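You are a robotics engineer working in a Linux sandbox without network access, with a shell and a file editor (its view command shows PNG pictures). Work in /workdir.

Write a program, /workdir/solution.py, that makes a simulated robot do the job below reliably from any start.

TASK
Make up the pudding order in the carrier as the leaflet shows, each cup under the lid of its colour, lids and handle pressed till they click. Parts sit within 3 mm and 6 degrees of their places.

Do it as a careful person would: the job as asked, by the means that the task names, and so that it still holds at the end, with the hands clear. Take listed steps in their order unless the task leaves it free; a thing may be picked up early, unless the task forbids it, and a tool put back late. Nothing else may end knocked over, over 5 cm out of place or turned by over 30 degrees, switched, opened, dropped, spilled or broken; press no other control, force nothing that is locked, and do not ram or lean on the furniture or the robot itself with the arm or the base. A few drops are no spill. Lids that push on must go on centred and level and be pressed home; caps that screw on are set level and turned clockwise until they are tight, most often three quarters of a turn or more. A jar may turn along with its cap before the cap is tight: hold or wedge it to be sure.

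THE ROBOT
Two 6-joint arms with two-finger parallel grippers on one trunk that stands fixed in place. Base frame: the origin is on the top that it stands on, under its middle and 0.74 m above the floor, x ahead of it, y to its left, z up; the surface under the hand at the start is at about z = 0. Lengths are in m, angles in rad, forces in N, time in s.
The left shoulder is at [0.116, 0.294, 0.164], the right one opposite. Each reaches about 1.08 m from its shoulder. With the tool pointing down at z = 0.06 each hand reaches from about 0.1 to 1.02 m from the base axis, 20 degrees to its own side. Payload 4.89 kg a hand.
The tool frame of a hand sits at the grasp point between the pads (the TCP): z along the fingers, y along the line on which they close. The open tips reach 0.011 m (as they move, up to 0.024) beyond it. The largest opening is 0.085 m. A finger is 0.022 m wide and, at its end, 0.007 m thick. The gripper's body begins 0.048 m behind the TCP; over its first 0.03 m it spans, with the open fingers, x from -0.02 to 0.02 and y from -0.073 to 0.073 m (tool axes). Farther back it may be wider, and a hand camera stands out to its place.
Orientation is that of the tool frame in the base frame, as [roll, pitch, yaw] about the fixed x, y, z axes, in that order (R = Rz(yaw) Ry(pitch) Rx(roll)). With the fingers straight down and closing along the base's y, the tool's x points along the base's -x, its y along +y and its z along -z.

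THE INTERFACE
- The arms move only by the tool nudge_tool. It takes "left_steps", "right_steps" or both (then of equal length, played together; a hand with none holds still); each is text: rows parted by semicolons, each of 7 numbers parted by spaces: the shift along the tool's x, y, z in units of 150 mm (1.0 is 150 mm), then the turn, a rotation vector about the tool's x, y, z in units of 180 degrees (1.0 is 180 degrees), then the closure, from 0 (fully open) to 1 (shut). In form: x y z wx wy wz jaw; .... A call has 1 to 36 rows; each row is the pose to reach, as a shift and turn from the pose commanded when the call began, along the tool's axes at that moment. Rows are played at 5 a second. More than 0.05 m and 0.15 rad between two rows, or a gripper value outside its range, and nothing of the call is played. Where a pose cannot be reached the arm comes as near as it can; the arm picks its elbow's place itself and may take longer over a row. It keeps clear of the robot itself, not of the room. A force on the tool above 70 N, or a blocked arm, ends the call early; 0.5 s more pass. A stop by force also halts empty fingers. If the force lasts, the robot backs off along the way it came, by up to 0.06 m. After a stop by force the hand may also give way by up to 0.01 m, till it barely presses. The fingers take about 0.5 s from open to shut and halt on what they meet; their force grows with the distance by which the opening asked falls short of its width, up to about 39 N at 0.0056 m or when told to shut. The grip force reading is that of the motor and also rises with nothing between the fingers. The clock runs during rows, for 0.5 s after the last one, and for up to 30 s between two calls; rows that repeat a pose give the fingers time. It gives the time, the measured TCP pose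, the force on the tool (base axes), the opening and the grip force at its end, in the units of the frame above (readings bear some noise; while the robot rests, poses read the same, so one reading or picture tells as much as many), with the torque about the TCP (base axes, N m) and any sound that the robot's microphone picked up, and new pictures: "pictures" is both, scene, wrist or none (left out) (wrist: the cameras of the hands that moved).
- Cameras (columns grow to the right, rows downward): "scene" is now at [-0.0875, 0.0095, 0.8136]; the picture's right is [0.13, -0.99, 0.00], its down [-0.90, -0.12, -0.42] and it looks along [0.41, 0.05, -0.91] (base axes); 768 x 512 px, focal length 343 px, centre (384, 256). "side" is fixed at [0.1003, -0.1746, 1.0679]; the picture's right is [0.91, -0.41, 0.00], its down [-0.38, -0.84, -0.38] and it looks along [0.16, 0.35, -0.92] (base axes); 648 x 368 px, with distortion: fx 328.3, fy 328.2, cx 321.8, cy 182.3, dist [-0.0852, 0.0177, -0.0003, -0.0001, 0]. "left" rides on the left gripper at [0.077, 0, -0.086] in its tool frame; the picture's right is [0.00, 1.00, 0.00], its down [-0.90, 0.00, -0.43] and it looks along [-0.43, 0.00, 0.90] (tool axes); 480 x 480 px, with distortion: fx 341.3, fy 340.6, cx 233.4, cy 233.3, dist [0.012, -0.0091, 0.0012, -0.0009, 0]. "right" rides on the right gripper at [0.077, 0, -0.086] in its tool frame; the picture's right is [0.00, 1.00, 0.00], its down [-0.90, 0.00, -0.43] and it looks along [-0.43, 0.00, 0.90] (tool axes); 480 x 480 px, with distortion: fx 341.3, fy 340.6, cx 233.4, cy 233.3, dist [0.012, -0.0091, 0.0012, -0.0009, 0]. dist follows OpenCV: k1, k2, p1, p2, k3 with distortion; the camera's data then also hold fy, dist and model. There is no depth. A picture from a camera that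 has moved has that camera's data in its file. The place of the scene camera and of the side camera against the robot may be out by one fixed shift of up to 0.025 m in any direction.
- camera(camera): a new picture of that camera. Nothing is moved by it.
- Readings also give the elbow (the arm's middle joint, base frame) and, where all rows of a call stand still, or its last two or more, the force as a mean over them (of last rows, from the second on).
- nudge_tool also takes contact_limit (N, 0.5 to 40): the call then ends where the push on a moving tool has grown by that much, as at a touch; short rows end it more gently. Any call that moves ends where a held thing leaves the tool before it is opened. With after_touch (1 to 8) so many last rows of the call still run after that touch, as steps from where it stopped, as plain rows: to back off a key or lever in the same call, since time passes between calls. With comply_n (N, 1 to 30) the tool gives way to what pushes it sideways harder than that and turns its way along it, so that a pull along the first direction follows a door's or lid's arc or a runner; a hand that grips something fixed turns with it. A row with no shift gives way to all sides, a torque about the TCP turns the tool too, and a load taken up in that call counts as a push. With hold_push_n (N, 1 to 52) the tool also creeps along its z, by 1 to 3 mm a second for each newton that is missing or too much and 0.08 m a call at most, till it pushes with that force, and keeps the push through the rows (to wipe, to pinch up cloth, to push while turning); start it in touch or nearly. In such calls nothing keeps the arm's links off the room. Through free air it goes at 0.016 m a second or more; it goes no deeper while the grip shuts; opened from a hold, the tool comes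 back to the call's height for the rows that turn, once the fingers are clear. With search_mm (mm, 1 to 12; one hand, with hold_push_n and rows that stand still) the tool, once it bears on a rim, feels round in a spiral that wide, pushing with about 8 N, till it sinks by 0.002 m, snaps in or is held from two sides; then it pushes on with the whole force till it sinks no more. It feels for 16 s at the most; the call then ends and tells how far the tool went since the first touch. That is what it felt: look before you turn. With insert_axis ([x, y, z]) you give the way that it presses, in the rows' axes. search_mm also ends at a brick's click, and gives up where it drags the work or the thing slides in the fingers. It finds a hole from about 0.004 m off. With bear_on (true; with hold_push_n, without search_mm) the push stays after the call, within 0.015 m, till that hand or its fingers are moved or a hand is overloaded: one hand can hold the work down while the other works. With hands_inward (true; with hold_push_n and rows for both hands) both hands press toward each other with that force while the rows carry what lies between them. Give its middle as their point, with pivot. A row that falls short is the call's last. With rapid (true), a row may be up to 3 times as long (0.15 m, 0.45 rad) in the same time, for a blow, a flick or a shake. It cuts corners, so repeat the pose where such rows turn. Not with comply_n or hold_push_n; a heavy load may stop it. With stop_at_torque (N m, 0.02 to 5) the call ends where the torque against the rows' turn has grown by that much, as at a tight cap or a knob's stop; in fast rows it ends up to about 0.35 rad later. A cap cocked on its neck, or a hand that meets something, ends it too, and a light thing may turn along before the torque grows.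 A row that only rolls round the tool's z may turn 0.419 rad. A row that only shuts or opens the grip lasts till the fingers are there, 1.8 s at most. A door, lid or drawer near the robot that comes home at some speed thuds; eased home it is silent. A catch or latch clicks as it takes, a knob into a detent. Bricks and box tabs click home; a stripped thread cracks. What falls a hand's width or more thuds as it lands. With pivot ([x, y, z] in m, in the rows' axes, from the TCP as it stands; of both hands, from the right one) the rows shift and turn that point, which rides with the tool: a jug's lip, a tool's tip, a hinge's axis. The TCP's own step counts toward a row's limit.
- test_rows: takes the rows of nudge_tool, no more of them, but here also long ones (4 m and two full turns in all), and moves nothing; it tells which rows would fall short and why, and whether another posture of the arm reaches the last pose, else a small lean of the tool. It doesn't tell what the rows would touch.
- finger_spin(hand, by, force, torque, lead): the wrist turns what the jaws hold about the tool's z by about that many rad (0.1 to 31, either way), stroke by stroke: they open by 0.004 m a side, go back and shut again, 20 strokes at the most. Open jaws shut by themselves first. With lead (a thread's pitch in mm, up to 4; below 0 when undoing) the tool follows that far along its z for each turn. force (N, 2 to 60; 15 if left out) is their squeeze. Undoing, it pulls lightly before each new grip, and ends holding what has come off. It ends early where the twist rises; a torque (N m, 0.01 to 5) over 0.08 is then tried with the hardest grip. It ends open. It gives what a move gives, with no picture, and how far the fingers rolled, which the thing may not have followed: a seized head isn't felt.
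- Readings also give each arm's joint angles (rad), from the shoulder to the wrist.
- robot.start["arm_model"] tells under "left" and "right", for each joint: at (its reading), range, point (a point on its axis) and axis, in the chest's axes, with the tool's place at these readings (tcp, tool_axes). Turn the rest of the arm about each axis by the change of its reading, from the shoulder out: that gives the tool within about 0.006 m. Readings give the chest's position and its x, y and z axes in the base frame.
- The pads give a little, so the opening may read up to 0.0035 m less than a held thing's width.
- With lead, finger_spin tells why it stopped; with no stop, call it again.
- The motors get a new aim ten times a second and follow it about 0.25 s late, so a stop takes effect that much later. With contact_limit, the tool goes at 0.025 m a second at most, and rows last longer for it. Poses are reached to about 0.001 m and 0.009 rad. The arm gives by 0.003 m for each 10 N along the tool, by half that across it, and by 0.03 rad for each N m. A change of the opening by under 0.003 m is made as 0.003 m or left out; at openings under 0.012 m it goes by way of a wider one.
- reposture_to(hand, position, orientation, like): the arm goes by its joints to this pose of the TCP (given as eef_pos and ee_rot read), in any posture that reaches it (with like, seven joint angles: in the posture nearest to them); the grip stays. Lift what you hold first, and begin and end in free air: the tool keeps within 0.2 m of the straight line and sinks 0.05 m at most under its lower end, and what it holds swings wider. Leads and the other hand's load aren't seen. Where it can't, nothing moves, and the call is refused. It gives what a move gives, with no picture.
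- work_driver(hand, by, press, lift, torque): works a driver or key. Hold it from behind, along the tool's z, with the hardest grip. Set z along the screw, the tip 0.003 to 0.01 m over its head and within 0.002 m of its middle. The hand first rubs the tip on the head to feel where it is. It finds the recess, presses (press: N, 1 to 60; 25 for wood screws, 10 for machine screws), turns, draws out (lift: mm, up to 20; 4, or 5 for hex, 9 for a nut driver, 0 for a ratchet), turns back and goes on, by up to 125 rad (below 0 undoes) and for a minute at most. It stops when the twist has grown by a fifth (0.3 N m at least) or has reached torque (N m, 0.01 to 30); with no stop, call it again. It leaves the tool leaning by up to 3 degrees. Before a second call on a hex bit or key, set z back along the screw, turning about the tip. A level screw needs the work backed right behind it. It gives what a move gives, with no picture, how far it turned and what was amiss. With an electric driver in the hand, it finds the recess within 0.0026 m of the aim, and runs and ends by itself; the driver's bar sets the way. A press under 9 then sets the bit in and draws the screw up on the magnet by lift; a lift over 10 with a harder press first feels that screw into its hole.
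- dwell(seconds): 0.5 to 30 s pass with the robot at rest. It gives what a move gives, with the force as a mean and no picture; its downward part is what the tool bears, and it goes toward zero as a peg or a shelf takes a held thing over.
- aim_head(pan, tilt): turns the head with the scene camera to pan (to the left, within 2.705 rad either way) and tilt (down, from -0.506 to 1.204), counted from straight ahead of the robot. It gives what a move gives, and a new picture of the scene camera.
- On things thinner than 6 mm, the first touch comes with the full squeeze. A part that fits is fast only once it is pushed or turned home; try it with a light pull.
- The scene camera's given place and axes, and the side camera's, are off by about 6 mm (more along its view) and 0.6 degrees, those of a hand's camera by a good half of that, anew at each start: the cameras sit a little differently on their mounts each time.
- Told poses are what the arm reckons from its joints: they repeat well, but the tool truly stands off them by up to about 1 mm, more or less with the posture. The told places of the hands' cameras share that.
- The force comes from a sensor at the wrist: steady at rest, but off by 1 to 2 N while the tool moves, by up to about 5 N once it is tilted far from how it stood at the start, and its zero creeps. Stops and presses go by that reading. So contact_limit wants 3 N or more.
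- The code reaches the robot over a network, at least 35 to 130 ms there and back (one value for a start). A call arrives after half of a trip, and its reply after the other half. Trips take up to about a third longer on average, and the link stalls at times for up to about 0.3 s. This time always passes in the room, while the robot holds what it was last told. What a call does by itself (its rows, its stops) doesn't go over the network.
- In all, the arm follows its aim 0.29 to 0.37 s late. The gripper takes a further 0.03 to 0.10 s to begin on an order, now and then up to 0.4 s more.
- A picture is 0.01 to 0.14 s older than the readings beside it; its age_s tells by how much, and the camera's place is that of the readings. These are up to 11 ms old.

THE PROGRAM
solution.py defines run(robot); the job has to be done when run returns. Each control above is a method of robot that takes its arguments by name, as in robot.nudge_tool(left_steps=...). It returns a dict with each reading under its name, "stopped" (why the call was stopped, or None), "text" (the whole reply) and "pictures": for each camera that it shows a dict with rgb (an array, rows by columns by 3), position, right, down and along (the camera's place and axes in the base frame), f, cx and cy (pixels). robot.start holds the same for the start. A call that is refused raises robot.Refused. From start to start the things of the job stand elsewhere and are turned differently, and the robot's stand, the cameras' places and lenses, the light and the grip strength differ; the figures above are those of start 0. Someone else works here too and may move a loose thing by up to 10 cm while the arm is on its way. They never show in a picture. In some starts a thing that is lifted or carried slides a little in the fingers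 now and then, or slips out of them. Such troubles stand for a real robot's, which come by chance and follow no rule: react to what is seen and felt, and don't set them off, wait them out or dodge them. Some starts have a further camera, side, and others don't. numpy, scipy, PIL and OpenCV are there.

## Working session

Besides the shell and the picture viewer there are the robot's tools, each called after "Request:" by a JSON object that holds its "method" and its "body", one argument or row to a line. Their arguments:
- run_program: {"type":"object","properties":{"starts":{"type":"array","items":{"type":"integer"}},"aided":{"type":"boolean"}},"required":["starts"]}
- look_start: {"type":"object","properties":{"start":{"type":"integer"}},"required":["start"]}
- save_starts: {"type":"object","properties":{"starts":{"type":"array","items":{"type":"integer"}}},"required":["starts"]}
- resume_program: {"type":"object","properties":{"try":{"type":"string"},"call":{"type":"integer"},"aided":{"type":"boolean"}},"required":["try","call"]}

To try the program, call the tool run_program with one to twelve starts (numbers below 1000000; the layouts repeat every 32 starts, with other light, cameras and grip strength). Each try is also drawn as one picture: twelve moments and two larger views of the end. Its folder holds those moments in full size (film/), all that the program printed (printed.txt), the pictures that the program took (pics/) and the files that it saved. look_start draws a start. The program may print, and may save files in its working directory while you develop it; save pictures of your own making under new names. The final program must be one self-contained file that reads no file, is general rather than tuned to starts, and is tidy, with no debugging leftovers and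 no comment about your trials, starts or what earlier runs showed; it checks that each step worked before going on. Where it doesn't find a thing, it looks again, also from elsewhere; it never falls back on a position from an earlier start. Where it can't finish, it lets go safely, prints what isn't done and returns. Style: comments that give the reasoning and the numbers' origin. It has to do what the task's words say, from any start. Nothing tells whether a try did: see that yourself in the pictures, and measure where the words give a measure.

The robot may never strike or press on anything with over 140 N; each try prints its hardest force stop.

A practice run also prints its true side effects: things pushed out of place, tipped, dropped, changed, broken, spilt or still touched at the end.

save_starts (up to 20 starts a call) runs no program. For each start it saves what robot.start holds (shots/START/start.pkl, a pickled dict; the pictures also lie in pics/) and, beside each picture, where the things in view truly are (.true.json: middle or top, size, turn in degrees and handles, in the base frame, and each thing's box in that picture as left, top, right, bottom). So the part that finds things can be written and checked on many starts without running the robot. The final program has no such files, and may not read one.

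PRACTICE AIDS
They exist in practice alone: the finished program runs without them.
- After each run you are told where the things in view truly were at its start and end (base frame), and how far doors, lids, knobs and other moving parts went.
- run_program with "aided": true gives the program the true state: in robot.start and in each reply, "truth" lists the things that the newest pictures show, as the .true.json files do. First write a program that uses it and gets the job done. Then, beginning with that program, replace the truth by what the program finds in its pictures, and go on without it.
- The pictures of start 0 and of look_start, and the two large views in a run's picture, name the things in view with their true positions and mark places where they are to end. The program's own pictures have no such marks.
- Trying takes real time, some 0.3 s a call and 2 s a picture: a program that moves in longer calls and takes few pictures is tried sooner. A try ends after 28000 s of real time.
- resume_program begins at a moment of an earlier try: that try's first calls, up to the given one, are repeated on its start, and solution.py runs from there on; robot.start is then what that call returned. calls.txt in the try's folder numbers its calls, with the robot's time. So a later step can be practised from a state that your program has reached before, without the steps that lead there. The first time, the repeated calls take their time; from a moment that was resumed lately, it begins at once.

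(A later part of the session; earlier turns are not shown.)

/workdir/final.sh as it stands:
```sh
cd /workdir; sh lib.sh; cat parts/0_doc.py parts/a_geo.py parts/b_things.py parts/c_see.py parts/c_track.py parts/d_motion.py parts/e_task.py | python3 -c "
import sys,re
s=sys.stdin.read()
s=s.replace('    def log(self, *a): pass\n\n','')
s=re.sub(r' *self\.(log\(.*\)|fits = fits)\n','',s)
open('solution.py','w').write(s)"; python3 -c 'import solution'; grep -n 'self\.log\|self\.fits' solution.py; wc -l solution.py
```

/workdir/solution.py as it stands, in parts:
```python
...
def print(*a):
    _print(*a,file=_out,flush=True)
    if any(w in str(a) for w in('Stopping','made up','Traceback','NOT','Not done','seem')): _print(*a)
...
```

Request:
{"method": "run_program", "body": {
  "starts": [213,215,216,217,218,219],
  "aided": true
}}

```text
start 213: the program ran to its end; ended at 1180 s after 568 calls; force stops 0; side effects: none; picture: runs/020_start213/film.png
truly, at the start (base frame, m): cup carrier middle [0.287, 0.163, 0.015], turned 5.0 degrees; mango pudding cup middle [0.342, 0.471, 0.03], turned 2.0 degrees; matcha pudding cup middle [0.32, 0.362, 0.03], turned 97.0 degrees; berry pudding cup middle [0.065, 0.124, 0.03], turned 38.0 degrees; cocoa pudding cup middle [0.423, 0.391, 0.03], turned -23.0 degrees; spoon pack middle [0.243, 0.372, 0.044], turned -60.0 degrees; yellow pudding lid middle [0.37, -0.199, 0.008], turned 41.0 degrees; green pudding lid middle [0.05, -0.107, 0.008], turned 8.0 degrees; pink pudding lid middle [0.217, -0.089, 0.008], turned -65.0 degrees; brown pudding lid middle [0.362, 0.005, 0.008], turned 163.0 degrees; carrier handle middle [0.225, -0.377, 0.011], turned 142.0 degrees; order leaflet middle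 [0.555, 0.041, 0.133], turned -94.0 degrees
truly, at the end (base frame, m): cup carrier middle [0.288, 0.164, 0.015], turned 5.0 degrees; mango pudding cup middle [0.239, 0.206, 0.034], turned 82.0 degrees; matcha pudding cup middle [0.331, 0.213, 0.034], turned 103.0 degrees; berry pudding cup middle [0.245, 0.115, 0.034], turned -11.0 degrees; cocoa pudding cup middle [0.338, 0.122, 0.034], turned -81.0 degrees; spoon pack middle [0.294, 0.088, 0.048], turned -175.0 degrees; yellow pudding lid middle [0.239, 0.206, 0.068], turned 156.0 degrees; green pudding lid middle [0.331, 0.213, 0.068], turned -1.0 degrees; pink pudding lid middle [0.245, 0.115, 0.068], turned -139.0 degrees; brown pudding lid middle [0.338, 0.122, 0.068], turned 161.0 degrees; carrier handle middle [0.288, 0.164, 0.064], turned 5.0 degrees
The order is made up.

start 215: the program ran to its end; ended at 954 s after 514 calls; force stops 0; side effects: none; picture: runs/020_start215/film.png
truly, at the start (base frame, m): cup carrier middle [0.293, 0.091, 0.015], turned -87.0 degrees; mango pudding cup middle [0.46, 0.222, 0.03], turned 91.0 degrees; matcha pudding cup middle [0.363, 0.308, 0.03], turned -17.0 degrees; berry pudding cup middle [0.426, 0.556, 0.03], turned -76.0 degrees; cocoa pudding cup middle [0.217, 0.39, 0.03], turned -82.0 degrees; spoon pack middle [0.288, 0.52, 0.044], turned -88.0 degrees; yellow pudding lid middle [0.507, -0.061, 0.008], turned 95.0 degrees; green pudding lid middle [0.329, -0.082, 0.008], turned 169.0 degrees; pink pudding lid middle [0.176, -0.124, 0.008], turned 149.0 degrees; brown pudding lid middle [0.115, -0.259, 0.008], turned 170.0 degrees; carrier handle middle [0.397, -0.252, 0.011], turned 36.0 degrees; order leaflet middle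 [0.64, 0.217, 0.133], turned -89.0 degrees; handle holder middle [0.31, -0.265, 0.01], turned 90.0 degrees
truly, at the end (base frame, m): cup carrier middle [0.294, 0.091, 0.015], turned -88.0 degrees; mango pudding cup middle [0.338, 0.14, 0.034], turned 137.0 degrees; matcha pudding cup middle [0.341, 0.047, 0.034], turned -58.0 degrees; berry pudding cup middle [0.246, 0.136, 0.034], turned 7.0 degrees; cocoa pudding cup middle [0.249, 0.044, 0.034], turned -6.0 degrees; spoon pack middle [0.217, 0.089, 0.048], turned 93.0 degrees; yellow pudding lid middle [0.338, 0.14, 0.068], turned 125.0 degrees; green pudding lid middle [0.341, 0.047, 0.068], turned 168.0 degrees; pink pudding lid middle [0.246, 0.136, 0.068], turned -137.0 degrees; brown pudding lid middle [0.249, 0.044, 0.068], turned 108.0 degrees; carrier handle middle [0.294, 0.091, 0.064], turned -88.0 degrees
The order is made up.

start 216: the program ran to its end; ended at 1105 s after 524 calls; force stops 0; side effects: none; picture: runs/020_start216/film.png
truly, at the start (base frame, m): cup carrier middle [0.25, 0.08, 0.015], turned 1.0 degrees; mango pudding cup middle [0.122, -0.069, 0.03], turned 81.0 degrees; matcha pudding cup middle [0.044, 0.26, 0.03], turned -104.0 degrees; berry pudding cup middle [0.462, 0.335, 0.03], turned 163.0 degrees; cocoa pudding cup middle [0.23, 0.264, 0.03], turned 95.0 degrees; spoon pack middle [0.339, 0.304, 0.044], turned -89.0 degrees; yellow pudding lid middle [0.414, -0.01, 0.008], turned -72.0 degrees; green pudding lid middle [0.318, -0.2, 0.008], turned -89.0 degrees; pink pudding lid middle [0.019, -0.194, 0.008], turned 79.0 degrees; brown pudding lid middle [0.292, -0.099, 0.008], turned -87.0 degrees; carrier handle middle [0.358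, -0.308, 0.011], turned -67.0 degrees; order leaflet middle [0.587, -0.022, 0.133], turned -95.0 degrees; handle holder middle [0.26, -0.315, 0.01], turned 90.0 degrees
truly, at the end (base frame, m): cup carrier middle [0.25, 0.08, 0.015], turned 1.0 degrees; mango pudding cup middle [0.203, 0.125, 0.034], turned 154.0 degrees; matcha pudding cup middle [0.295, 0.126, 0.034], turned 147.0 degrees; berry pudding cup middle [0.205, 0.033, 0.034], turned 23.0 degrees; cocoa pudding cup middle [0.298, 0.035, 0.034], turned -1.0 degrees; spoon pack middle [0.252, 0.002, 0.048], turned -179.0 degrees; yellow pudding lid middle [0.203, 0.125, 0.068], turned 132.0 degrees; green pudding lid middle [0.295, 0.126, 0.068], turned -57.0 degrees; pink pudding lid middle [0.205, 0.033, 0.068], turned 37.0 degrees; brown pudding lid middle [0.298, 0.035, 0.068], turned -76.0 degrees; carrier handle middle [0.25, 0.08, 0.064], turned -179.0 degrees
The order is made up.

start 217: the program ran to its end; ended at 1150 s after 543 calls; force stops 0; side effects: none; picture: runs/020_start217/film.png
truly, at the start (base frame, m): cup carrier middle [0.249, 0.132, 0.015], turned 31.0 degrees; mango pudding cup middle [0.397, 0.481, 0.03], turned -30.0 degrees; matcha pudding cup middle [0.228, 0.45, 0.03], turned 33.0 degrees; berry pudding cup middle [0.372, 0.347, 0.03], turned 70.0 degrees; cocoa pudding cup middle [0.226, 0.334, 0.03], turned -19.0 degrees; spoon pack middle [0.304, 0.443, 0.044], turned -78.0 degrees; yellow pudding lid middle [0.092, -0.173, 0.008], turned -128.0 degrees; green pudding lid middle [0.25, -0.069, 0.008], turned 176.0 degrees; pink pudding lid middle [0.321, -0.369, 0.008], turned 168.0 degrees; brown pudding lid middle [0.393,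 -0.1, 0.008], turned 106.0 degrees; carrier handle middle [0.458, -0.202, 0.011], turned 93.0 degrees; order leaflet middle [0.598, 0.148, 0.133], turned -104.0 degrees; handle holder middle [0.31, -0.265, 0.01], turned 90.0 degrees
truly, at the end (base frame, m): cup carrier middle [0.249, 0.131, 0.015], turned 31.0 degrees; mango pudding cup middle [0.185, 0.146, 0.034], turned 123.0 degrees; matcha pudding cup middle [0.264, 0.194, 0.034], turned 47.0 degrees; berry pudding cup middle [0.234, 0.067, 0.034], turned -27.0 degrees; cocoa pudding cup middle [0.313, 0.116, 0.034], turned -79.0 degrees; spoon pack middle [0.29, 0.065, 0.048], turned -149.0 degrees; yellow pudding lid middle [0.185, 0.146, 0.068], turned 135.0 degrees; green pudding lid middle [0.264, 0.194, 0.068], turned -157.0 degrees; pink pudding lid middle [0.234, 0.067, 0.068], turned 122.0 degrees; brown pudding lid middle [0.313, 0.116, 0.068], turned 125.0 degrees; carrier handle middle [0.249, 0.131, 0.064], turned -148.0 degrees
The order is made up.

start 218: the program ran to its end; ended at 1366 s after 645 calls; force stops 0; side effects: none; picture: runs/020_start218/film.png
truly, at the start (base frame, m): cup carrier middle [0.35, -0.123, 0.015], turned -90.0 degrees; mango pudding cup middle [0.128, 0.136, 0.03], turned 86.0 degrees; matcha pudding cup middle [0.33, 0.114, 0.03], turned 166.0 degrees; berry pudding cup middle [0.24, 0.088, 0.03], turned -98.0 degrees; cocoa pudding cup middle [0.258, 0.36, 0.03], turned -69.0 degrees; spoon pack middle [0.377, 0.197, 0.044], turned -120.0 degrees; yellow pudding lid middle [0.386, -0.369, 0.008], turned -72.0 degrees; green pudding lid middle [0.135, -0.139, 0.008], turned 173.0 degrees; pink pudding lid middle [0.275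, -0.337, 0.008], turned 30.0 degrees; brown pudding lid middle [0.151, -0.031, 0.008], turned -142.0 degrees; carrier handle middle [0.344, -0.552, 0.011], turned 27.0 degrees; order leaflet middle [0.631, 0.002, 0.133], turned -93.0 degrees; handle holder middle [0.31, -0.465, 0.01], turned 90.0 degrees
truly, at the end (base frame, m): cup carrier middle [0.35, -0.123, 0.015], turned -90.0 degrees; mango pudding cup middle [0.396, -0.076, 0.034], turned 47.0 degrees; matcha pudding cup middle [0.396, -0.17, 0.034], turned 90.0 degrees; berry pudding cup middle [0.303, -0.077, 0.034], turned -14.0 degrees; cocoa pudding cup middle [0.303, -0.169, 0.034], turned -9.0 degrees; spoon pack middle [0.272, -0.123, 0.048], turned 90.0 degrees; yellow pudding lid middle [0.396, -0.076, 0.068], turned -29.0 degrees; green pudding lid middle [0.396, -0.17, 0.068], turned 78.0 degrees; pink pudding lid middle [0.303, -0.077, 0.068], turned 133.0 degrees; brown pudding lid middle [0.303, -0.169, 0.068], turned 143.0 degrees; carrier handle middle [0.35, -0.123, 0.064], turned -90.0 degrees
The order is made up.

start 219: the program ran to its end; ended at 918 s after 430 calls; force stops 0; side effects: none; picture: runs/020_start219/film.png
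truly, at the start (base frame, m): cup carrier middle [0.254, 0.004, 0.015], turned -94.0 degrees; mango pudding cup middle [0.362, 0.463, 0.03], turned -140.0 degrees; matcha pudding cup middle [0.243, 0.164, 0.03], turned 95.0 degrees; berry pudding cup middle [0.432, 0.12, 0.03], turned 83.0 degrees; cocoa pudding cup middle [0.171, 0.259, 0.03], turned 2.0 degrees; spoon pack middle [0.245, 0.365, 0.044], turned -109.0 degrees; yellow pudding lid middle [0.174, -0.205, 0.008], turned 29.0 degrees; green pudding lid middle [0.395, -0.157, 0.008], turned -67.0 degrees; pink pudding lid middle [0.056, -0.267, 0.008], turned -132.0 degrees; brown pudding lid middle [0.478, -0.305, 0.008], turned -159.0 degrees; carrier handle middle [0.287, -0.422, 0.011], turned 132.0 degrees; order leaflet middle [0.603, -0.017, 0.133], turned -88.0 degrees; handle holder middle [0.26, -0.365, 0.01], turned 90.0 degrees
truly, at the end (base frame, m): cup carrier middle [0.255, 0.005, 0.015], turned -94.0 degrees; mango pudding cup middle [0.304, 0.047, 0.034], turned -154.0 degrees; matcha pudding cup middle [0.298, -0.045, 0.034], turned 0.0 degrees; berry pudding cup middle [0.212, 0.055, 0.034], turned 153.0 degrees; cocoa pudding cup middle [0.206, -0.037, 0.034], turned 123.0 degrees; spoon pack middle [0.178, 0.011, 0.048], turned 86.0 degrees; yellow pudding lid middle [0.304, 0.047, 0.068], turned 116.0 degrees; green pudding lid middle [0.298, -0.045, 0.068], turned -123.0 degrees; pink pudding lid middle [0.212, 0.055, 0.068], turned 58.0 degrees; brown pudding lid middle [0.206, -0.037, 0.068], turned 53.0 degrees; carrier handle middle [0.255, 0.005, 0.064], turned 85.0 degrees
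The order is made up.
```

```bash
cd /workdir && for d in runs/020_*; do echo == $d; grep -h 'SAB\|Trying\|Stopping\|seem' $d/notes.txt $d/printed.txt 2>/dev/null | sort -u | head -14; done
```

```text
== runs/020_start213
SAB bias spoons [ 0.0042 -0.0012  0.    ]
SAB carrier
SAB drop handle call 509
SAB drop spoons call 381
Trying again: the brown cup is not where it was.
Trying again: the carrier is not where it was.
Trying again: the handle slipped out of the right hand.
Trying again: the spoons cannot be seated as it is held.
Trying again: the spoons slipped out of the right hand.
== runs/020_start215
SAB bias handle [ 0.0069 -0.0034  0.    ]
SAB drop spoons call 316
Trying again: the pink cup slipped out of the left hand.
Trying again: the spoons slipped out of the left hand.
== runs/020_start216
SAB drop handle call 447
Trying again: the green cup slipped out of the right hand.
Trying again: the handle slipped out of the right hand.
Trying again: the pink cup slipped out of the left hand.
Trying again: the yellow cup is not where it was.
Trying again: the yellow lid slipped out of the left hand.
Trying again: the yellow lid slipped out of the right hand.
== runs/020_start217
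SAB flip spoons call 400
Trying again: the green cup is not where it was.
Trying again: the green cup slipped out of the right hand.
Trying again: the pink cup slipped out of the left hand.
Trying again: the spoons slipped out of the left hand.
Trying again: the yellow cup slipped out of the left hand.
== runs/020_start218
SAB bias spoons [ 0.0068 -0.0032  0.    ]
SAB carrier
SAB drop handle call 540
SAB drop pink lid call 283
Trying again: the brown cup slipped out of the right hand.
Trying again: the green lid slipped out of the left hand.
Trying again: the handle slipped out of the right hand.
Trying again: the pink lid slipped out of the left hand.
Trying again: the pink lid was not gripped properly.
Trying again: the right arm fell short of a pose.
Trying again: the yellow lid is not where it was.
== runs/020_start219
SAB bias handle [0.0043 0.0002 0.    ]
SAB bias spoons [ 0.0066 -0.0023  0.    ]
SAB drop spoons call 313
SAB flip brown cup call 142
SAB flip yellow cup call 43
Trying again: the brown cup slipped out of the right hand.
Trying again: the spoons slipped out of the right hand.
Trying again: the yellow cup slipped out of the left hand.
```

```bash
cd /workdir && cat parts/c_see.py
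```

```text
# ----------------------------------------------------------------------------
# Seeing, with the cameras of the hands. Colours propose where a thing is; then the outline
# of its model is laid on the edges in the pictures.
# ----------------------------------------------------------------------------

def loft(profile, core=(0.0, 0.0), at=(0.0, 0.0)):
    """Points on a convex solid: a rectangle of half widths core, rounded by each (radius, height), in mm."""
    circle = ring(1, 0, 48) @ turn("z", PI / 48)[:3, :3]
    return np.vstack([np.sign(circle) * (*core, 0) + radius * circle + (*at, height)
                      for radius, height in profile]) / 1000


def sheet(half_width, front, height):
    return np.array([(x, z * np.tan(LEAFLET_LEAN) - front, z) for x in (-half_width, half_width) for z in (0, height)])


# A thing shows as convex pieces, each of one material; "own" is a cup's or a lid's colour.
# A mark lies on the face of the thing, so its outline shows even within the other pieces.
Piece = namedtuple("Piece", "points material mark", defaults=[False])
PIECES = {
    "carrier": [Piece(loft([(8.8, 0.5), (8.8, 30)], (83.2, 83.2)), "grey"),
                Piece(loft([(13.8, 30)]), "hole", True),
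                Piece(loft([(0.1, 30)], (11.1, 11.1), (0, -77)), "hole", True),
                *(Piece(loft([(27.6, 30)], at=np.multiply(well, 46)), "hole", True) for well in WELLS.values())],
    "cup": [Piece(loft([(20.5, 0), (23, 4.4), (29.7, 58)]), "own"),
            Piece(loft([(30.9, 58.2), (30.9, 59.7)]), "pale", True)],
    "lid": [Piece(loft([(33.4, 0), (33.4, 3.7), (32, 5.5)]), "own"),
            Piece(loft([(26.5, 6), (25.8, 15), (24.8, 16.2)]), "own")],
    "spoons": [Piece(loft([(0.5, 1), (0.5, 55)], (8.6, 8.6)), "pale"),
               Piece(np.vstack([loft([(0.1, 63.5), (0.1, 82.4)], (8.2, 6.3)), loft([(0.1, 88)], (3.9, 6.3))]), "tan")],
    "handle": [Piece(loft([(11.6, 0.5), (11.6, 26), (7, 33)]), "pale"), Piece(loft([(7, 33), (7, 104)]), "pale"),
               Piece(loft([(0, 104), (3.5, 105.5), (5, 109), (5, 115), (3.5, 118.5), (0, 120)], (35, 3)), "pale")],
    "holder": [Piece(loft([(30, 0), (30, 4)]), "grey"), Piece(loft([(17, 4), (17, 20)]), "grey")],
    "leaflet": [Piece(sheet(0.21, 0.0965, 0.265), "pale")],
}

# Colours are told as red against green and yellow against blue, relative to the table, which
# cancels each camera's cast. Glare moves a colour straight toward WHITE, so its hue about
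# WHITE (degrees) stays; the windows lie between the hues measured on puddings, cups and lids.
WHITE = (0.14, 0.16)
HUES = {"pink": (-25, 31), "brown": (31, 52), "yellow": (52, 90), "green": (90, 178)}
CUBE = grid(*[(-1.0, 0.0, 1.0)] * 3)
SPHERE = unit(CUBE[CUBE.any(1)])


def ramp(value, none, full):
    return np.clip((value - none) / (full - none), 0, 1)


def sample(image, pixels, outside=0.0):
    flat = pixels.reshape(len(pixels), -1, 2).astype(np.float32)
    values = cv2.remap(image, flat, None, cv2.INTER_LINEAR, borderValue=outside)
    return values.reshape(pixels.shape[:-1] + image.shape[2:])


def hull_of(pixels):
    return cv2.convexHull(pixels.astype(np.float32), returnPoints=False)[:, 0]


def outward(corners):
    """The outward normals of the sides of a hull."""
    sides = np.roll(corners, -1, 0) - corners
    return unit(sides[:, ::-1] * (1, -1))


def presumed(thing):
    """The likeness granted to a thing whatever its colour. A pale part in a hand is shaded by it
    and may have the pale wall behind it, so there a plain edge counts half."""
    return 0.55 if thing.grip is not None and not thing.colour else 0


class Camera:
    """What is learnt about a hand's camera: how it sits on its mount and how it sees the table."""

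    def __init__(self):
        self.mount = np.eye(4)
        self.table = np.empty((0, 3))


class View:
    def __init__(self, camera, arm, picture):
        self.camera = camera
        self.told = shift(*picture["position"])
        self.told[:3, :3] = np.transpose([picture[axis] for axis in ("right", "down", "along")])
        self.focal = np.array([picture["f"], picture.get("fy", picture["f"])])
        self.centre = np.array([picture["cx"], picture["cy"]])
        lens = np.array([[self.focal[0], 0, self.centre[0]], [0, self.focal[1], self.centre[1]], [0, 0, 1]])
        rgb = cv2.undistort(np.float32(picture["rgb"]), lens, np.array(picture.get("dist", [0.0] * 5)))
        self.range = self.robot_range(arm, rgb.shape[:2])
        red, green, blue = np.moveaxis(cv2.GaussianBlur(rgb, (0, 0), 0.7) / self.table_colour(rgb), -1, 0)
        self.colours = np.dstack([(red + green + blue) / 3, red - green, (red + green) / 2 - blue]).astype(np.float32)
        self.materials = self.classify()

    @property
    def pose(self):
        return self.told @ self.camera.mount

    def local(self, points):
        pose = self.pose
        return (points - pose[:3, 3]) @ pose[:3, :3]

    def project(self, points):
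        local = self.local(points)
        return local[..., :2] / np.maximum(local[..., 2:], 0.005) * self.focal + self.centre

    def paint(self, image, points, value):
        points = points[self.local(points)[:, 2] > 0.01]
        if len(points) > 2:
            pixels = self.project(points)
            cv2.fillConvexPoly(image, np.int32(np.round(pixels[hull_of(pixels)])), float(value))

    def robot_range(self, arm, shape):
        """For each pixel, how far the camera sees before the robot is in the way."""
        solids, capsules = [], list(HEAD_POST)
        for each in arm.rig.arms:
            balls = hand_balls(each.width)
            balls[:, :3] = apply(each.pose, balls[:, :3])
            solids += [balls[piece] for piece in (FINGER_PIECES if each is arm else FINGER_PIECES + BODY_PIECES)]
            capsules += each.kinematics.links(each.joints)[:6 if each is arm else None]
        for start, end, radius in capsules:
            line = with_radius(np.linspace(start, end, 6), radius)
            solids += [line[i:i + 2] for i in range(5)]
        clouds = [(solid[:, None, :3] + (solid[:, None, 3:] + 0.0015) * SPHERE).reshape(-1, 3) for solid in solids]
        image = np.full(shape, 9, np.float32)
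        ranges = [norm(self.local(cloud)).min() for cloud in clouds]
        for index in np.argsort(ranges)[::-1]:
            self.paint(image, clouds[index], ranges[index])
        image[:4], image[-4:], image[:, :4], image[:, -4:] = 0, 0, 0, 0
        return image

    def shows(self, points):
        return sample(self.range, self.project(points)) > norm(self.local(points))

    def table_colour(self, rgb):
        """Most of what lies before the robot is bare table, and nothing on it is bluer."""
        spots = grid(np.arange(0.12, 0.46, 0.02), np.arange(-0.46, 0.47, 0.02), [0.0])
        spots = spots[self.shows(spots)]
        if len(spots) and len(self.camera.table) < 1500:
            self.camera.table = np.vstack([self.camera.table, sample(rgb, self.project(spots)) + 1])
        table = self.camera.table if len(self.camera.table) else rgb.reshape(-1, 3) + 1
        blueness = table[:, 2] / table[:, 0]
        table = table[blueness >= np.median(blueness)]
        return np.median(table / table[:, 1:2], 0) * np.median(table[:, 1])

    def classify(self):
        """How much each pixel looks like each material, from 0 to 1."""
        light, redness, yellowness = np.moveaxis(cv2.GaussianBlur(self.colours, (0, 0), 0.7), -1, 0)
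        redness, yellowness = redness / (light + 0.1), yellowness / (light + 0.1)
        strength = np.hypot(redness - WHITE[0], yellowness - WHITE[1])
        hue = np.degrees(np.arctan2(yellowness - WHITE[1], redness - WHITE[0]))
        coloured = ramp(strength, 0.1, 0.2)
        found = {name: coloured * ramp(hue, low - 3, low + 3) * ramp(hue, high + 3, high - 3)
                 for name, (low, high) in HUES.items()}
        # Warmth is 0 on the table, 0.18 on the grey carrier and 0.25 on white plastic and paper.
        warmth = (redness + yellowness) / np.sqrt(2)
        pale = ramp(warmth + 0.1 * light, 0.24, 0.3)
        found["pale"] = pale * (1 - ramp(strength, 0.15, 0.25))
        found["grey"] = np.maximum(ramp(warmth, 0.05, 0.12), ramp(light, 0.3, 0.2)) * (1 - pale) * (1 - coloured)
        found["tan"] = ramp(strength, 0.08, 0.16) * ramp(strength, 0.65, 0.5) * ramp(hue, 45, 53) * ramp(hue, 90, 78)
        found["hole"] = -np.log(np.maximum(light, 0.05)) * 4
        return {name: np.float32(image) for name, image in found.items()}

    def likeness(self, thing, materials, pixels):
        return sum(sample(self.materials[thing.colour if name == "own" else name], pixels) for name in materials)

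    def cover(self, things):
        """For each pixel, the top of the highest of these things there. Seen from above, higher hides lower."""
        image = np.full(self.range.shape, -1, np.float32)
        clouds = [apply(thing.pose, piece.points) for thing in things for piece in PIECES[thing.kind]]
        for cloud in sorted(clouds, key=lambda cloud: cloud[:, 2].max()):
            self.paint(image, cloud, cloud[:, 2].max())
        return cv2.dilate(image, np.ones((5, 5)))

    def outline(self, kind, pose, count, marks=True):
        """About count points along a thing's outline, the outward normal in the picture at each,
        and each one's material."""
        pieces = [piece for piece in PIECES[kind] if marks or piece.material != "hole"]
        hulls = []
        for piece in pieces:
            points = apply(pose, piece.points)
            pixels = self.project(points)
            order = hull_of(pixels)
            corners = points[np.append(order, order[0])]
            lengths = norm(np.cross(np.diff(corners, axis=0), unit(corners[1:] - self.pose[:3, 3])))
            hulls.append((corners, np.append(0, np.cumsum(lengths)), pixels[order], outward(pixels[order])))
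        spacing = sum(hull[1][-1] for hull in hulls) / count
        found = []
        for piece, (corners, run, _, normals) in zip(pieces, hulls):
            stations = np.arange(spacing / 2, run[-1], spacing)
            points = np.stack([np.interp(stations, run, axis) for axis in corners.T], -1)
            pixels, free = self.project(points), np.ones(len(points), bool)
            for _, _, their_corners, their_normals in hulls:
                if their_normals is not normals and not (piece.mark and marks):
                    free &= (pixels @ their_normals.T - np.sum(their_corners * their_normals, -1)).max(-1) > 0.3
            found.append((points[free], normals[np.searchsorted(run, stations[free]) - 1],
                          np.full(free.sum(), piece.material)))
        return [np.concatenate(column) for column in zip(*found)]

    def unhidden(self, points, cover):
        return self.shows(points) & (sample(cover, self.project(points)) < points[..., 2] + 0.002)

    def contrast(self, thing, pose, offsets, depth, cover):
        """For a pose moved by each offset: the share of the outline that has the thing's materials
        at this depth (m) within it and something else without, and the share that is in sight."""
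        points, normals, _ = self.outline(thing.kind, pose, 70, marks=False)
        points = points + offsets[:, None]
        step = normals * (1.5 + depth * self.focal[0] / norm(self.local(points)))[..., None]
        sides = self.project(points) + np.stack([-step, step])
        materials = {piece.material for piece in PIECES[thing.kind]} - {"hole"}
        inner, outer = np.minimum(self.likeness(thing, materials, sides), 1)
        inner = np.maximum(inner, presumed(thing))
        colours = sample(self.colours, sides)
        change = norm(colours[0] - colours[1]) / (colours[0, ..., 0] + 0.15)
        seen = self.unhidden(points, cover)
        return np.stack([seen * inner * np.maximum(1 - outer, 0.5 * ramp(change, 0.05, 0.4)), seen]).mean(-1)

    def edges(self, thing, material, pixels, normals, reach):
        """For each outline pixel, how far out along its normal the best edge lies, and how
        convincing that is: strong, near, and with more of the material on its inner side."""
        steps = np.arange(-reach - 2, reach + 3)
        across = normals[:, ::-1] * (1, -1)
        lines = (pixels[:, None, None] + normals[:, None, None] * steps[:, None, None]
                 + across[:, None, None] * np.array([-1.5, 0, 1.5])[:, None])
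        colours, like = sample(self.colours, lines).mean(2), self.likeness(thing, [material], lines).mean(2)
        slope = norm((colours[:, 2:] - colours[:, :-2]) * (1, 1.5, 1.5)) / (colours[..., :1].mean(1) + 0.15)
        before, peak, after = slope[:, :-2], slope[:, 1:-1], slope[:, 2:]
        fall = np.maximum(like[:, :-4], like[:, 1:-3]) - like[:, 4:]
        worth = (peak >= before) * (peak > after) * peak / (peak + 0.06)
        worth *= np.maximum(ramp(fall, -0.1, 0.4), presumed(thing))
        best = np.arange(len(pixels)), np.argmax(worth * np.exp(-2 * (steps[2:-2] / reach) ** 2), 1)
        between = (after - before)[best] / np.maximum(2 * (2 * peak - before - after)[best], 1e-6)
        return steps[2:-2][best[1]] + np.clip(between, -0.5, 0.5), worth[best]
```

```bash
cd /workdir && cat parts/c_track.py
```

```text
# Things that move as one, the frame in which they may, and how far they are expected to
# (shift in m and turn in rad, along that frame's axes).
Body = namedtuple("Body", "things frame give")
STANDING = np.array([0.02, 0.02, 0.0002, 0.001, 0.001, 0.3])
LYING = np.array([0.02, 0.02, 0.0005, 0.01, 0.01, 0.3])
LOOSE = np.array([0.01, 0.01, 0.003, 0.06, 0.06, 0.3])
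IN_HAND = np.array([0.003, 0.001, 0.002, 0.03, 0.04, 0.002])       # the pads hold it along y and about z
ON_MOUNT = np.array([0.003, 0.003, 0.004, 0.006, 0.006, 0.006])
WIDE, FINE = (9, 7, 5, 4, 3, 2, 2), (4, 3, 2, 2)                   # reach in pixels, round by round
FOUND = 0.5                  # of contrast; true finds have 0.6 and more
TRACKED, SURE = 0.3, 0.4     # of agreement; a thing that is there has 0.45 and more
CHANCE = 0.25                # the agreement that a wrong outline finds among other edges
CONVINCING = 80              # of support in three close views; true finds have about 150, wrong ones under 50
MARGIN = 4                   # outline points by which another place has to beat the expected one


class Eyes:
    def __init__(self, rig, world):
        self.rig, self.world = rig, world
        self.cameras = {hand: Camera() for hand in HANDS}

    def snap(self, arm):
        picture = self.rig.call("camera", camera=arm.hand)["pictures"][arm.hand]
        return View(self.cameras[arm.hand], arm, picture)

    def others(self, thing):
        return [other for other in self.world.known() if other is not thing]

    def body(self, thing, give=STANDING):
        things = [thing]
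        if thing is self.world.carrier:
            things += [part for part in self.world.parts if part.seated]
        return Body(things, shift(*thing.place), give)

    # -- Fitting --

    def fit(self, bodies, views, reaches, camera=None):
        """Moves the bodies, and if it is given the camera on its mount, until the outlines lie on edges.
        Returns for each view the agreement, from 0 to 1, and the number of points in sight."""
        traces = []
        for (seen_in, view), (slot, body) in itertools.product(enumerate(views), enumerate(bodies)):
            for thing in body.things:
                count = 420 if thing.kind == "carrier" else 160
                points, normals, materials = view.outline(thing.kind, thing.pose, count)
                seen = view.shows(points)
                if seen.any():
                    seen &= view.unhidden(points, view.cover(set(self.others(thing)) - {self.world.leaflet}))
                for material in set(materials[seen]):
                    chosen = seen & (materials == material)
                    on_thing = apply(inverse(thing.pose), points[chosen])
                    traces.append((seen_in, slot, thing, material, on_thing, normals[chosen]))
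        if not traces:
            return np.zeros((2, len(views)))
        give = np.concatenate([body.give for body in bodies] + [ON_MOUNT] * bool(camera))
        moved = np.zeros(len(give))
        for reach in reaches:
            rows, misses, worths, sources = [], [], [], []
            for seen_in, slot, thing, material, points, normals in traces:
                view, frame = views[seen_in], bodies[slot].frame
                points = apply(thing.pose, points)
                miss, worth = view.edges(thing, material, view.project(points), normals, reach)
                # How many pixels each point moves along its normal when it is shifted or turned.
                local = view.local(points)
                pull = normals * view.focal / local[:, 2:]
                pull = np.column_stack([pull, -np.sum(pull * local[:, :2], -1) / local[:, 2]])
                row = np.zeros((len(points), len(give) // 6, 6))
                if camera:
                    row[:, -1] = -np.hstack([pull, np.cross(local, pull)])
                pull = pull @ view.pose[:3, :3].T @ frame[:3, :3]
                row[:, slot] = np.hstack([pull, np.cross(apply(inverse(frame), points), pull)])
                rows.append(row.reshape(len(points), -1) * give)
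                misses.append(miss)
                worths.append(worth)
                sources.append(np.full(len(points), seen_in))
            rows, misses, worths, sources = map(np.concatenate, (rows, misses, worths, sources))
            step = np.zeros(len(give))
            for _ in range(4):
                # Neighbouring points err alike, so each counts as if it were 3 pixels off.
                weights = 0.1 * worths / (1 + ((misses - rows @ step) / (0.35 * reach)) ** 2) ** 2
                weighted = rows.T * weights
                step = np.linalg.solve(weighted @ rows + np.eye(len(give)), weighted @ misses - moved)
            moved += step
            changes = [from_vector(vector) for vector in (step * give).reshape(-1, 6)]
            for body, change in zip(bodies, changes):
                for thing in body.things:
                    thing.pose = body.frame @ change @ inverse(body.frame) @ thing.pose
            if camera:
                camera.mount = camera.mount @ changes[-1]
        counts = np.bincount(sources, minlength=len(views))
        agreement = np.bincount(sources, worths * (np.abs(misses - rows @ step) < 2), len(views))
        return np.stack([agreement / np.maximum(counts, 1), counts])

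    def settle(self, body, views, reaches=WIDE):
        """Fits one body. Returns the agreement over all the views, and the support: how many
        more points lie on edges than would by chance."""
        self.fit([body], views, reaches)
        agreement, counts = self.fit([body], views, FINE)
        return agreement @ counts / (counts.sum() + 10), (agreement - CHANCE) @ counts

    def calibrate(self, views):
        """Finds how the cameras sit, from things seen from many sides. The arms' reckonings may
        disagree by 2 mm, so each camera is taken by itself. Returns whether every view of the
        carrier agrees, as it would not if the carrier had been moved meanwhile."""
        world, worst = self.world, 1
        carrier = [self.body(world.carrier)]
        bodies = [self.body(thing, LYING if thing is world.handle else STANDING)
                  for thing in self.others(world.leaflet)]
        for camera in self.cameras.values():
            own = [view for view in views if view.camera is camera]
            self.fit(carrier, own, (14, 12, 9, *WIDE), camera)
            self.fit(bodies, own, WIDE)
            self.fit(bodies, own, FINE, camera)
            agreement, counts = self.fit(carrier, own, FINE)
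            worst = agreement[counts > 150].min(initial=worst)
        return worst > TRACKED

    # -- Searching --

    def seeds(self, thing, views, around=None):
        """The spots whose colour in the views stands out most as the thing's."""
        if thing is self.world.leaflet:
            return grid([0.6], (-0.24, -0.08, 0.08, 0.24), thing.middle[2:])     # it stands beyond the work
        material = {"cup": "own", "lid": "own", "spoons": "tan"}.get(thing.kind, PIECES[thing.kind][0].material)
        height = {"spoons": 0.07, "handle": 0.012}.get(thing.kind, thing.middle[2])
        xs, ys = np.arange(-0.04, 0.68, 0.005), np.arange(-0.68, 0.68, 0.005)
        spots = grid(xs, ys, [height]).reshape(len(xs), len(ys), 3)
        votes = np.zeros((2, len(xs), len(ys)))
        for view in views:
            seen = view.unhidden(spots, view.cover(self.others(thing)))
            votes += [seen * view.likeness(thing, [material], view.project(spots)), seen]
        share, size = votes[0] / (votes[1] + 0.7), SOLIDS[thing.kind][0][0] / 0.005
        peaks = cv2.GaussianBlur(share, (0, 0), size / 2) - cv2.GaussianBlur(share, (0, 0), 2 * size)
        if around is not None:
            peaks[norm(spots[..., :2] - around[:2]) > 0.1] = 0
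        for other in self.others(thing):
            if thing.colour and other.colour == thing.colour and not other.seated:
                peaks[norm(spots[..., :2] - other.place[:2]) < 0.03] = 0
        found = []
        while len(found) < 4 and peaks.max() > 0.06:
            found.append(spots[np.unravel_index(peaks.argmax(), peaks.shape)])
            peaks[norm(spots - found[-1]) < 0.025 + 0.005 * size] = 0
        return found

    def matches(self, thing, poses, offsets, depth, views):
        """The poses, each moved by the offset that suits it best, as (contrast, pose), best first."""
        covers = [view.cover(self.others(thing)) for view in views]
        sums = np.array([sum(view.contrast(thing, pose, offsets, depth, cover) for view, cover in zip(views, covers))
                         for pose in poses])
        contrast = sums[:, 0] / (sums[:, 1] + 0.3)
        return [(contrast[index].max(), shift(*offsets[contrast[index].argmax()]) @ poses[index])
                for index in np.argsort(-contrast.max(1))]

    def near(self, thing, seed, rests, views):
        """The best match round a seed, resting in one of these ways: (contrast, pose)."""
        views = sorted((view for view in views if view.shows(seed[None])[0] or thing is self.world.leaflet),
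                       key=lambda view: norm(view.local(seed)))[:6]
        if len(views) < 2:
            return 0, None
        reach = {"leaflet": 0.085, "carrier": 0.04, "handle": 0.045}.get(thing.kind, 0.025)
        poses = []
        for rest in rests:
            if thing is self.world.leaflet:
                yaws = np.arange(-0.48, 0.49, 0.08) - PI / 2
            elif abs(rest[2, 2]) < 0.9:
                yaws = np.arange(0, 2 * PI, PI / 12)
            else:
                yaws = [0.0] if thing.round else np.arange(0, PI if len(thing.spins) == 2 else PI / 2, PI / 16)
            centred = shift(*-apply(rest, thing.middle[None])[0, :2]) @ rest
            poses += list(shift(*seed[:2]) @ turn("z", yaws) @ centred)
        line = np.linspace(-reach, reach, 13)
        _, pose = self.matches(thing, poses, grid(line, line, [0.0]), reach / 9, views)[0]
        middle = shift(*apply(pose, thing.middle[None])[0])
        poses = middle @ turn("z", np.linspace(-0.12, 0.12, 7) if len(poses) > 1 else [0.0]) @ inverse(middle) @ pose
        return self.matches(thing, poses, grid(line[::2], line[::2], [0.0]) / 7, 0.003, views)[0]

    def face_carrier(self, views):
        """The carrier's outline is the same from all four sides. Its dark slot tells its front,
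        and so do the colours of the cups that are in it."""
        poses = self.world.carrier.pose @ turn("z", np.arange(4) * PI / 2)
        slots = apply(poses, np.array([(x, SLOT_Y, CARRIER_TOP) for x in (0, -0.02, 0.02)]))
        votes = np.zeros(4)
        for view in views:
            dark = sample(view.materials["hole"], view.project(slots))
            votes += view.shows(slots).all(1) * np.clip(dark[:, 0] - dark[:, 1:].mean(1), -1, 1)
            for cup in self.world.cups.values():
                if cup.seated:
                    tops = apply(poses @ cup.seat, ring(0.015, 0.056, 6))
                    votes += (view.shows(tops) * view.likeness(cup, ["own"], view.project(tops))).mean(1)
        self.world.carrier.pose = poses[votes.argmax()]
        self.world.follow_carrier()

    def search(self, views):
        """Finds the things that have not been seen yet, as they are set out: the handle lying, all
        else upright. The big ones come first, since they hide others and the leaflet shows them too."""
        world = self.world
        for group in ([world.leaflet], [world.carrier], world.parts[:-2], [world.handle, world.holder, world.spoons]):
            matches = [(*self.near(thing, seed, [RESTS[thing.kind][-1 if thing is world.handle else 0]], views), thing)
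                       for thing in group if thing.pose is None and thing.last_place is None
                       for seed in self.seeds(thing, views)]
            for contrast, pose, thing in sorted(matches, key=lambda match: -match[0]):
                self.log(thing, contrast, pose)
                if contrast > FOUND and thing.pose is None and self.has_room(thing, pose):
                    thing.pose = pose
                    if thing is world.carrier:
                        self.face_carrier(views)

    def log(self, *a): pass

    def has_room(self, thing, pose):
        """Nothing reaches into another thing, save into the carrier's holes. A lid and a cup of one
        colour can pass for each other, so on the table they have to be well apart."""
        middle = apply(pose, thing.middle[None])
        core = apply(pose, CARRIED[thing.kind][:, :3]) if thing.kind in CARRIED else middle
        for other in self.others(thing):
            twins = thing.colour and other.colour == thing.colour and not other.seated
            if other.distance(middle)[0] < (0.025 if twins else 0):
                return False
            if other.seated and other.distance(core).min() < -0.002:
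                return False
        return True

    def leanings(self, part, views, spot):
        """The best matches near a spot at any attitude and height. For each attitude, the part is
        put where its core best fills the space that has its colours in all the views."""
        cell, materials = 0.004, {piece.material for piece in PIECES[part.kind] if not piece.mark}
        line = np.arange(-32, 33) * cell
        cells = grid(spot[0] + line, spot[1] + line, np.arange(-10, 32) * cell).reshape(len(line), -1, 3)
        votes = 0
        for view in views:
            seen = view.unhidden(cells, view.cover(self.others(part)))
            votes += np.array([seen * np.minimum(view.likeness(part, materials, view.project(cells)), 1), seen])
        filled = np.square(votes[0] / (votes[1] + 0.3), dtype=np.float32).reshape(len(line), len(line), -1)
        filled -= ndimage.gaussian_filter(filled, 6)
        filled[..., :11] = -1                                       # the table
        # Directions spread evenly by the golden angle, some 20 degrees apart.
        steps, rolls = grid(np.arange(110) + 0.5, np.arange(6 if part.kind == "handle" else 1) * PI / 6).T
        attitudes = turn("z", 2.4 * steps) @ turn("x", np.arccos(1 - steps / 55)) @ turn("z", rolls)
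        poses = []
        for attitude in attitudes @ shift(*-part.middle):
            core = np.int32(np.round(apply(attitude, CARRIED[part.kind][:, :3]) / cell))
            fill = sum(np.roll(filled, -point, (0, 1, 2)) for point in core)
            poses.append(shift(*cells.reshape(-1, 3)[fill.argmax()]) @ attitude)
        found = []
        for _, pose in self.matches(part, poses, CUBE * cell, cell, views)[:8]:
            for size in (0.004, 0.003, 0.002):
                middle = shift(*apply(pose, part.middle[None])[0])
                poses = [middle @ from_vector([0, 0, 0, *spin]) @ inverse(middle) @ pose for spin in CUBE * 35 * size]
                contrast, pose = self.matches(part, poses, CUBE * size, size, views)[0]
            found.append((contrast, pose))
        return found

    def examine(self, thing, views, spot):
        """Finds a thing near a spot. It lies flat on the table, unless it touches something else
        and agrees clearly better leaning on that. Returns the support and the pose, or 0 and None."""
        trials = [(*self.near(thing, seed, [rest], views), True)
                  for seed in self.seeds(thing, views, spot)[:2] + [spot] for rest in RESTS[thing.kind]]
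        if thing.seat is not None and len(views) > 1:
            trials += [(*match, False) for match in self.leanings(thing, views, spot)]
        finds = [(0, None)]
        for contrast, pose, flat in trials:
            if contrast < 0.6 * FOUND:
                continue
            thing.pose = pose
            if thing is self.world.carrier:
                self.face_carrier(views)
            agreement, support = self.settle(self.body(thing, STANDING if flat else LOOSE), views)
            points = np.vstack([apply(thing.pose, piece.points) for piece in PIECES[thing.kind]])
            self.log(thing, contrast, thing.pose, agreement, support, flat)
            if not flat and (all(other.distance(points).min() > 0.015 for other in self.others(thing))
                             or any(thing.apart(pose) < 0.005 for _, pose in finds[1:])):
                continue
            if agreement > SURE and points[:, 2].min() > -0.004 and self.has_room(thing, thing.pose):
                finds.append((support * (1 if flat else 0.85), thing.pose))
        thing.pose = None
        self.world.follow_carrier()
        return max(finds, key=lambda find: find[0])

    # -- Keeping track --

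    def refind(self, body, views, poses, offsets, count=1):
        """Fits a body from where it is thought to be, and again from the best of some other places.
        These need the more support the farther off they are. Returns the agreement, and whether
        one of them has won."""
        first, start = body.things[0], [thing.pose for thing in body.things]
        rivals = [pose for _, pose in self.matches(first, poses, offsets, 0.002, views)[:count]]
        fits = []
        for rival in [start[0], *rivals]:
            for thing, pose in zip(body.things, start):
                thing.pose = rival @ inverse(start[0]) @ pose
            agreement, support = self.settle(body, views)
            if fits:
                support -= MARGIN * (1 + first.apart(start[0]) / 0.02)
            fits.append((support, agreement, [thing.pose for thing in body.things]))
        best = max(fits, key=lambda fit: fit[0])
        self.fits = fits
        for thing, pose in zip(body.things, best[2]):
            thing.pose = pose
        return best[1], best is not fits[0]

    def follow_grip(self, arm, views):
        """A held part may have slid or swung between the pads. Each fit sets out from the grip as
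        it was taken, or as it was after a clear slide, so that errors do not add up."""
        part, tool, grip = arm.load, arm.pose, arm.firm_grip
        part.pose = tool @ grip
        pads = tool @ shift(0, 0, tip_reach(arm.width) - 0.008)
        across = abs(grip[0, 2]) > 0.7           # held by its stem, it can roll, droop and slide lengthwise
        swing, roll = grid(np.arange(-8, 9) * 0.1, (0, -0.25, 0.25)).T if across else (np.arange(-4, 5) * 0.1, 0)
        poses = pads @ turn("y", swing) @ turn("x", roll) @ inverse(pads) @ part.pose
        offsets = grid(np.arange(-20, 21) if across else np.arange(-5, 6), [0], np.arange(-1, 7)) * 0.002
        agreement, slid = self.refind(Body([part], pads, IN_HAND), views, poses, offsets @ tool[:3, :3].T, 4)
        part.grip = inverse(tool) @ part.pose
        if slid:
            arm.firm_grip = part.grip
        return agreement

    def track(self, thing, views):
        """Brings a thing's place up to date, or gives it up as lost."""
        line = np.arange(-0.016, 0.017, 0.002)
        yaws = [0.0] if thing.round else np.arange(-8, 8) * PI / 16 if thing.kind == "spoons" else (-0.08, 0.0, 0.08)
        before, middle = thing.pose, shift(*thing.place)
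        poses = middle @ turn("z", yaws) @ inverse(middle) @ before
        agreement, _ = self.refind(self.body(thing), views, poses, grid(line, line, [0.0]))
        if thing.round:      # its turn about its own axis does not show, and a planned grasp must not follow it
            thing.pose = thing.pose @ turn("z", -heading(inverse(before) @ thing.pose))
        if agreement < TRACKED:
            thing.lose()
        self.world.follow_carrier()
        return agreement

    def review(self, views):
        """Tracks every loose thing that is in sight."""
        for thing in self.world.known():
            if not thing.seated and thing.grip is None:
                showing = [view for view in views if view.shows(thing.place[None])[0]]
                if showing:
                    self.track(thing, sorted(showing, key=lambda view: norm(view.local(thing.place)))[:5])

    def watch(self, arm, thing=None):
        """One picture from a hand, to follow what it holds and one more thing. The spoons and the
        handle are too slim to be measured from the holding hand alone."""
        view = self.snap(arm)
        if arm.load and arm.load.colour:
            self.follow_grip(arm, [view])
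        if thing is not None and thing is arm.other.load:
            self.follow_grip(arm.other, [view, self.snap(arm.other)])
        elif thing is not None:
            self.track(thing, [view])
        return view

    def misfit(self, part, views):
        """The offset of a part from its place in the carrier; None if it is not to be seen there."""
        part.pose = seat = self.world.seat_of(part)
        agreement, _ = self.settle(self.body(part, LOOSE), views)
        error, part.pose = self.world.offset(part), seat
        return error if agreement > TRACKED else None
```

```bash
cd /workdir && sh final.sh && awk 'length>120{print FILENAME": "FNR": "length}' solution.py; grep -n -i 'open(\|pickle\|truth\|sab\b\|debug\|TODO\|start [0-9]\|earlier run\|trial' solution.py; python3 -m pyflakes solution.py 2>&1 | head; md5sum solution.py; cp solution.py old/solution_final_c7.py; ls runs/020_start219; cat runs/020_start219/printed.txt | tail -5 | cut -c1-300
```

```text
1893 solution.py
830:        trials = [(*self.near(thing, seed, [rest], views), True)
833:            trials += [(*match, False) for match in self.leanings(thing, views, spot)]
835:        for contrast, pose, flat in trials:
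python3.13: No module named pyflakes
8a5dfdcfce5b52f61aa9d3a9e5c6acbd  solution.py
calls.txt
film
film.png
log.pkl
notes.txt
pics
printed.txt
solution.py
The order is made up.
```

```bash
cd /workdir && sed -i 's/\btrials\b/guesses/g' parts/c_track.py && sh final.sh && python3 - <<'E'
import ast,re,collections
s=open('solution.py').read();t=ast.parse(s)
words=collections.Counter(re.findall(r'[A-Za-z_]\w*',s))
names=set()
for n in ast.walk(t):
    if isinstance(n,(ast.FunctionDef,ast.ClassDef)): names.add(n.name)
    if isinstance(n,ast.Name) and isinstance(n.ctx,ast.Store): names.add(n.id)
    if isinstance(n,ast.Attribute) and isinstance(n.ctx,ast.Store): names.add(n.attr)
print('used once:',[n for n in names if words[n]==1])
print('longest line',max(map(len,s.splitlines())))
E
grep -n 'print(' solution.py; sed -n 1,16p solution.py; md5sum solution.py; cp solution.py old/solution_final_c7.py; cp -r parts old/parts_c7
```

```text
1893 solution.py
used once: ['SOCKET_RADIUS', 'WELL_RADIUS', 'SLOT_HALF']
longest line 120
1832:                print(f"Trying again: {setback}.")
1856:                print(f"The {part.name} does not seem to sit right.")
1890:        print(f"Stopping: {trouble}.")
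1893:    print(f"Not done: {', '.join(left)}." if left else "The order is made up.")
"""Makes up the pudding order: four cups, their lids, the spoon pack and the handle go into the carrier.

The cameras of the hands find every thing by its colour and measure it by laying its outline on
the edges in the pictures. Each part is looked at again just before it is gripped and just
before it goes in, is lowered by feel, and counts as done only when it has clicked or is seen
in its place. After any setback the hands clear away, the table is surveyed anew and the step is
tried again. Lengths are in m, angles in rad, forces in N.
"""
import contextlib
import itertools
from collections import namedtuple

import cv2
import numpy as np
from scipy import ndimage
from scipy.spatial.transform import Rotation
f02f44918b597e8bd0922723a030fb80  solution.py
```

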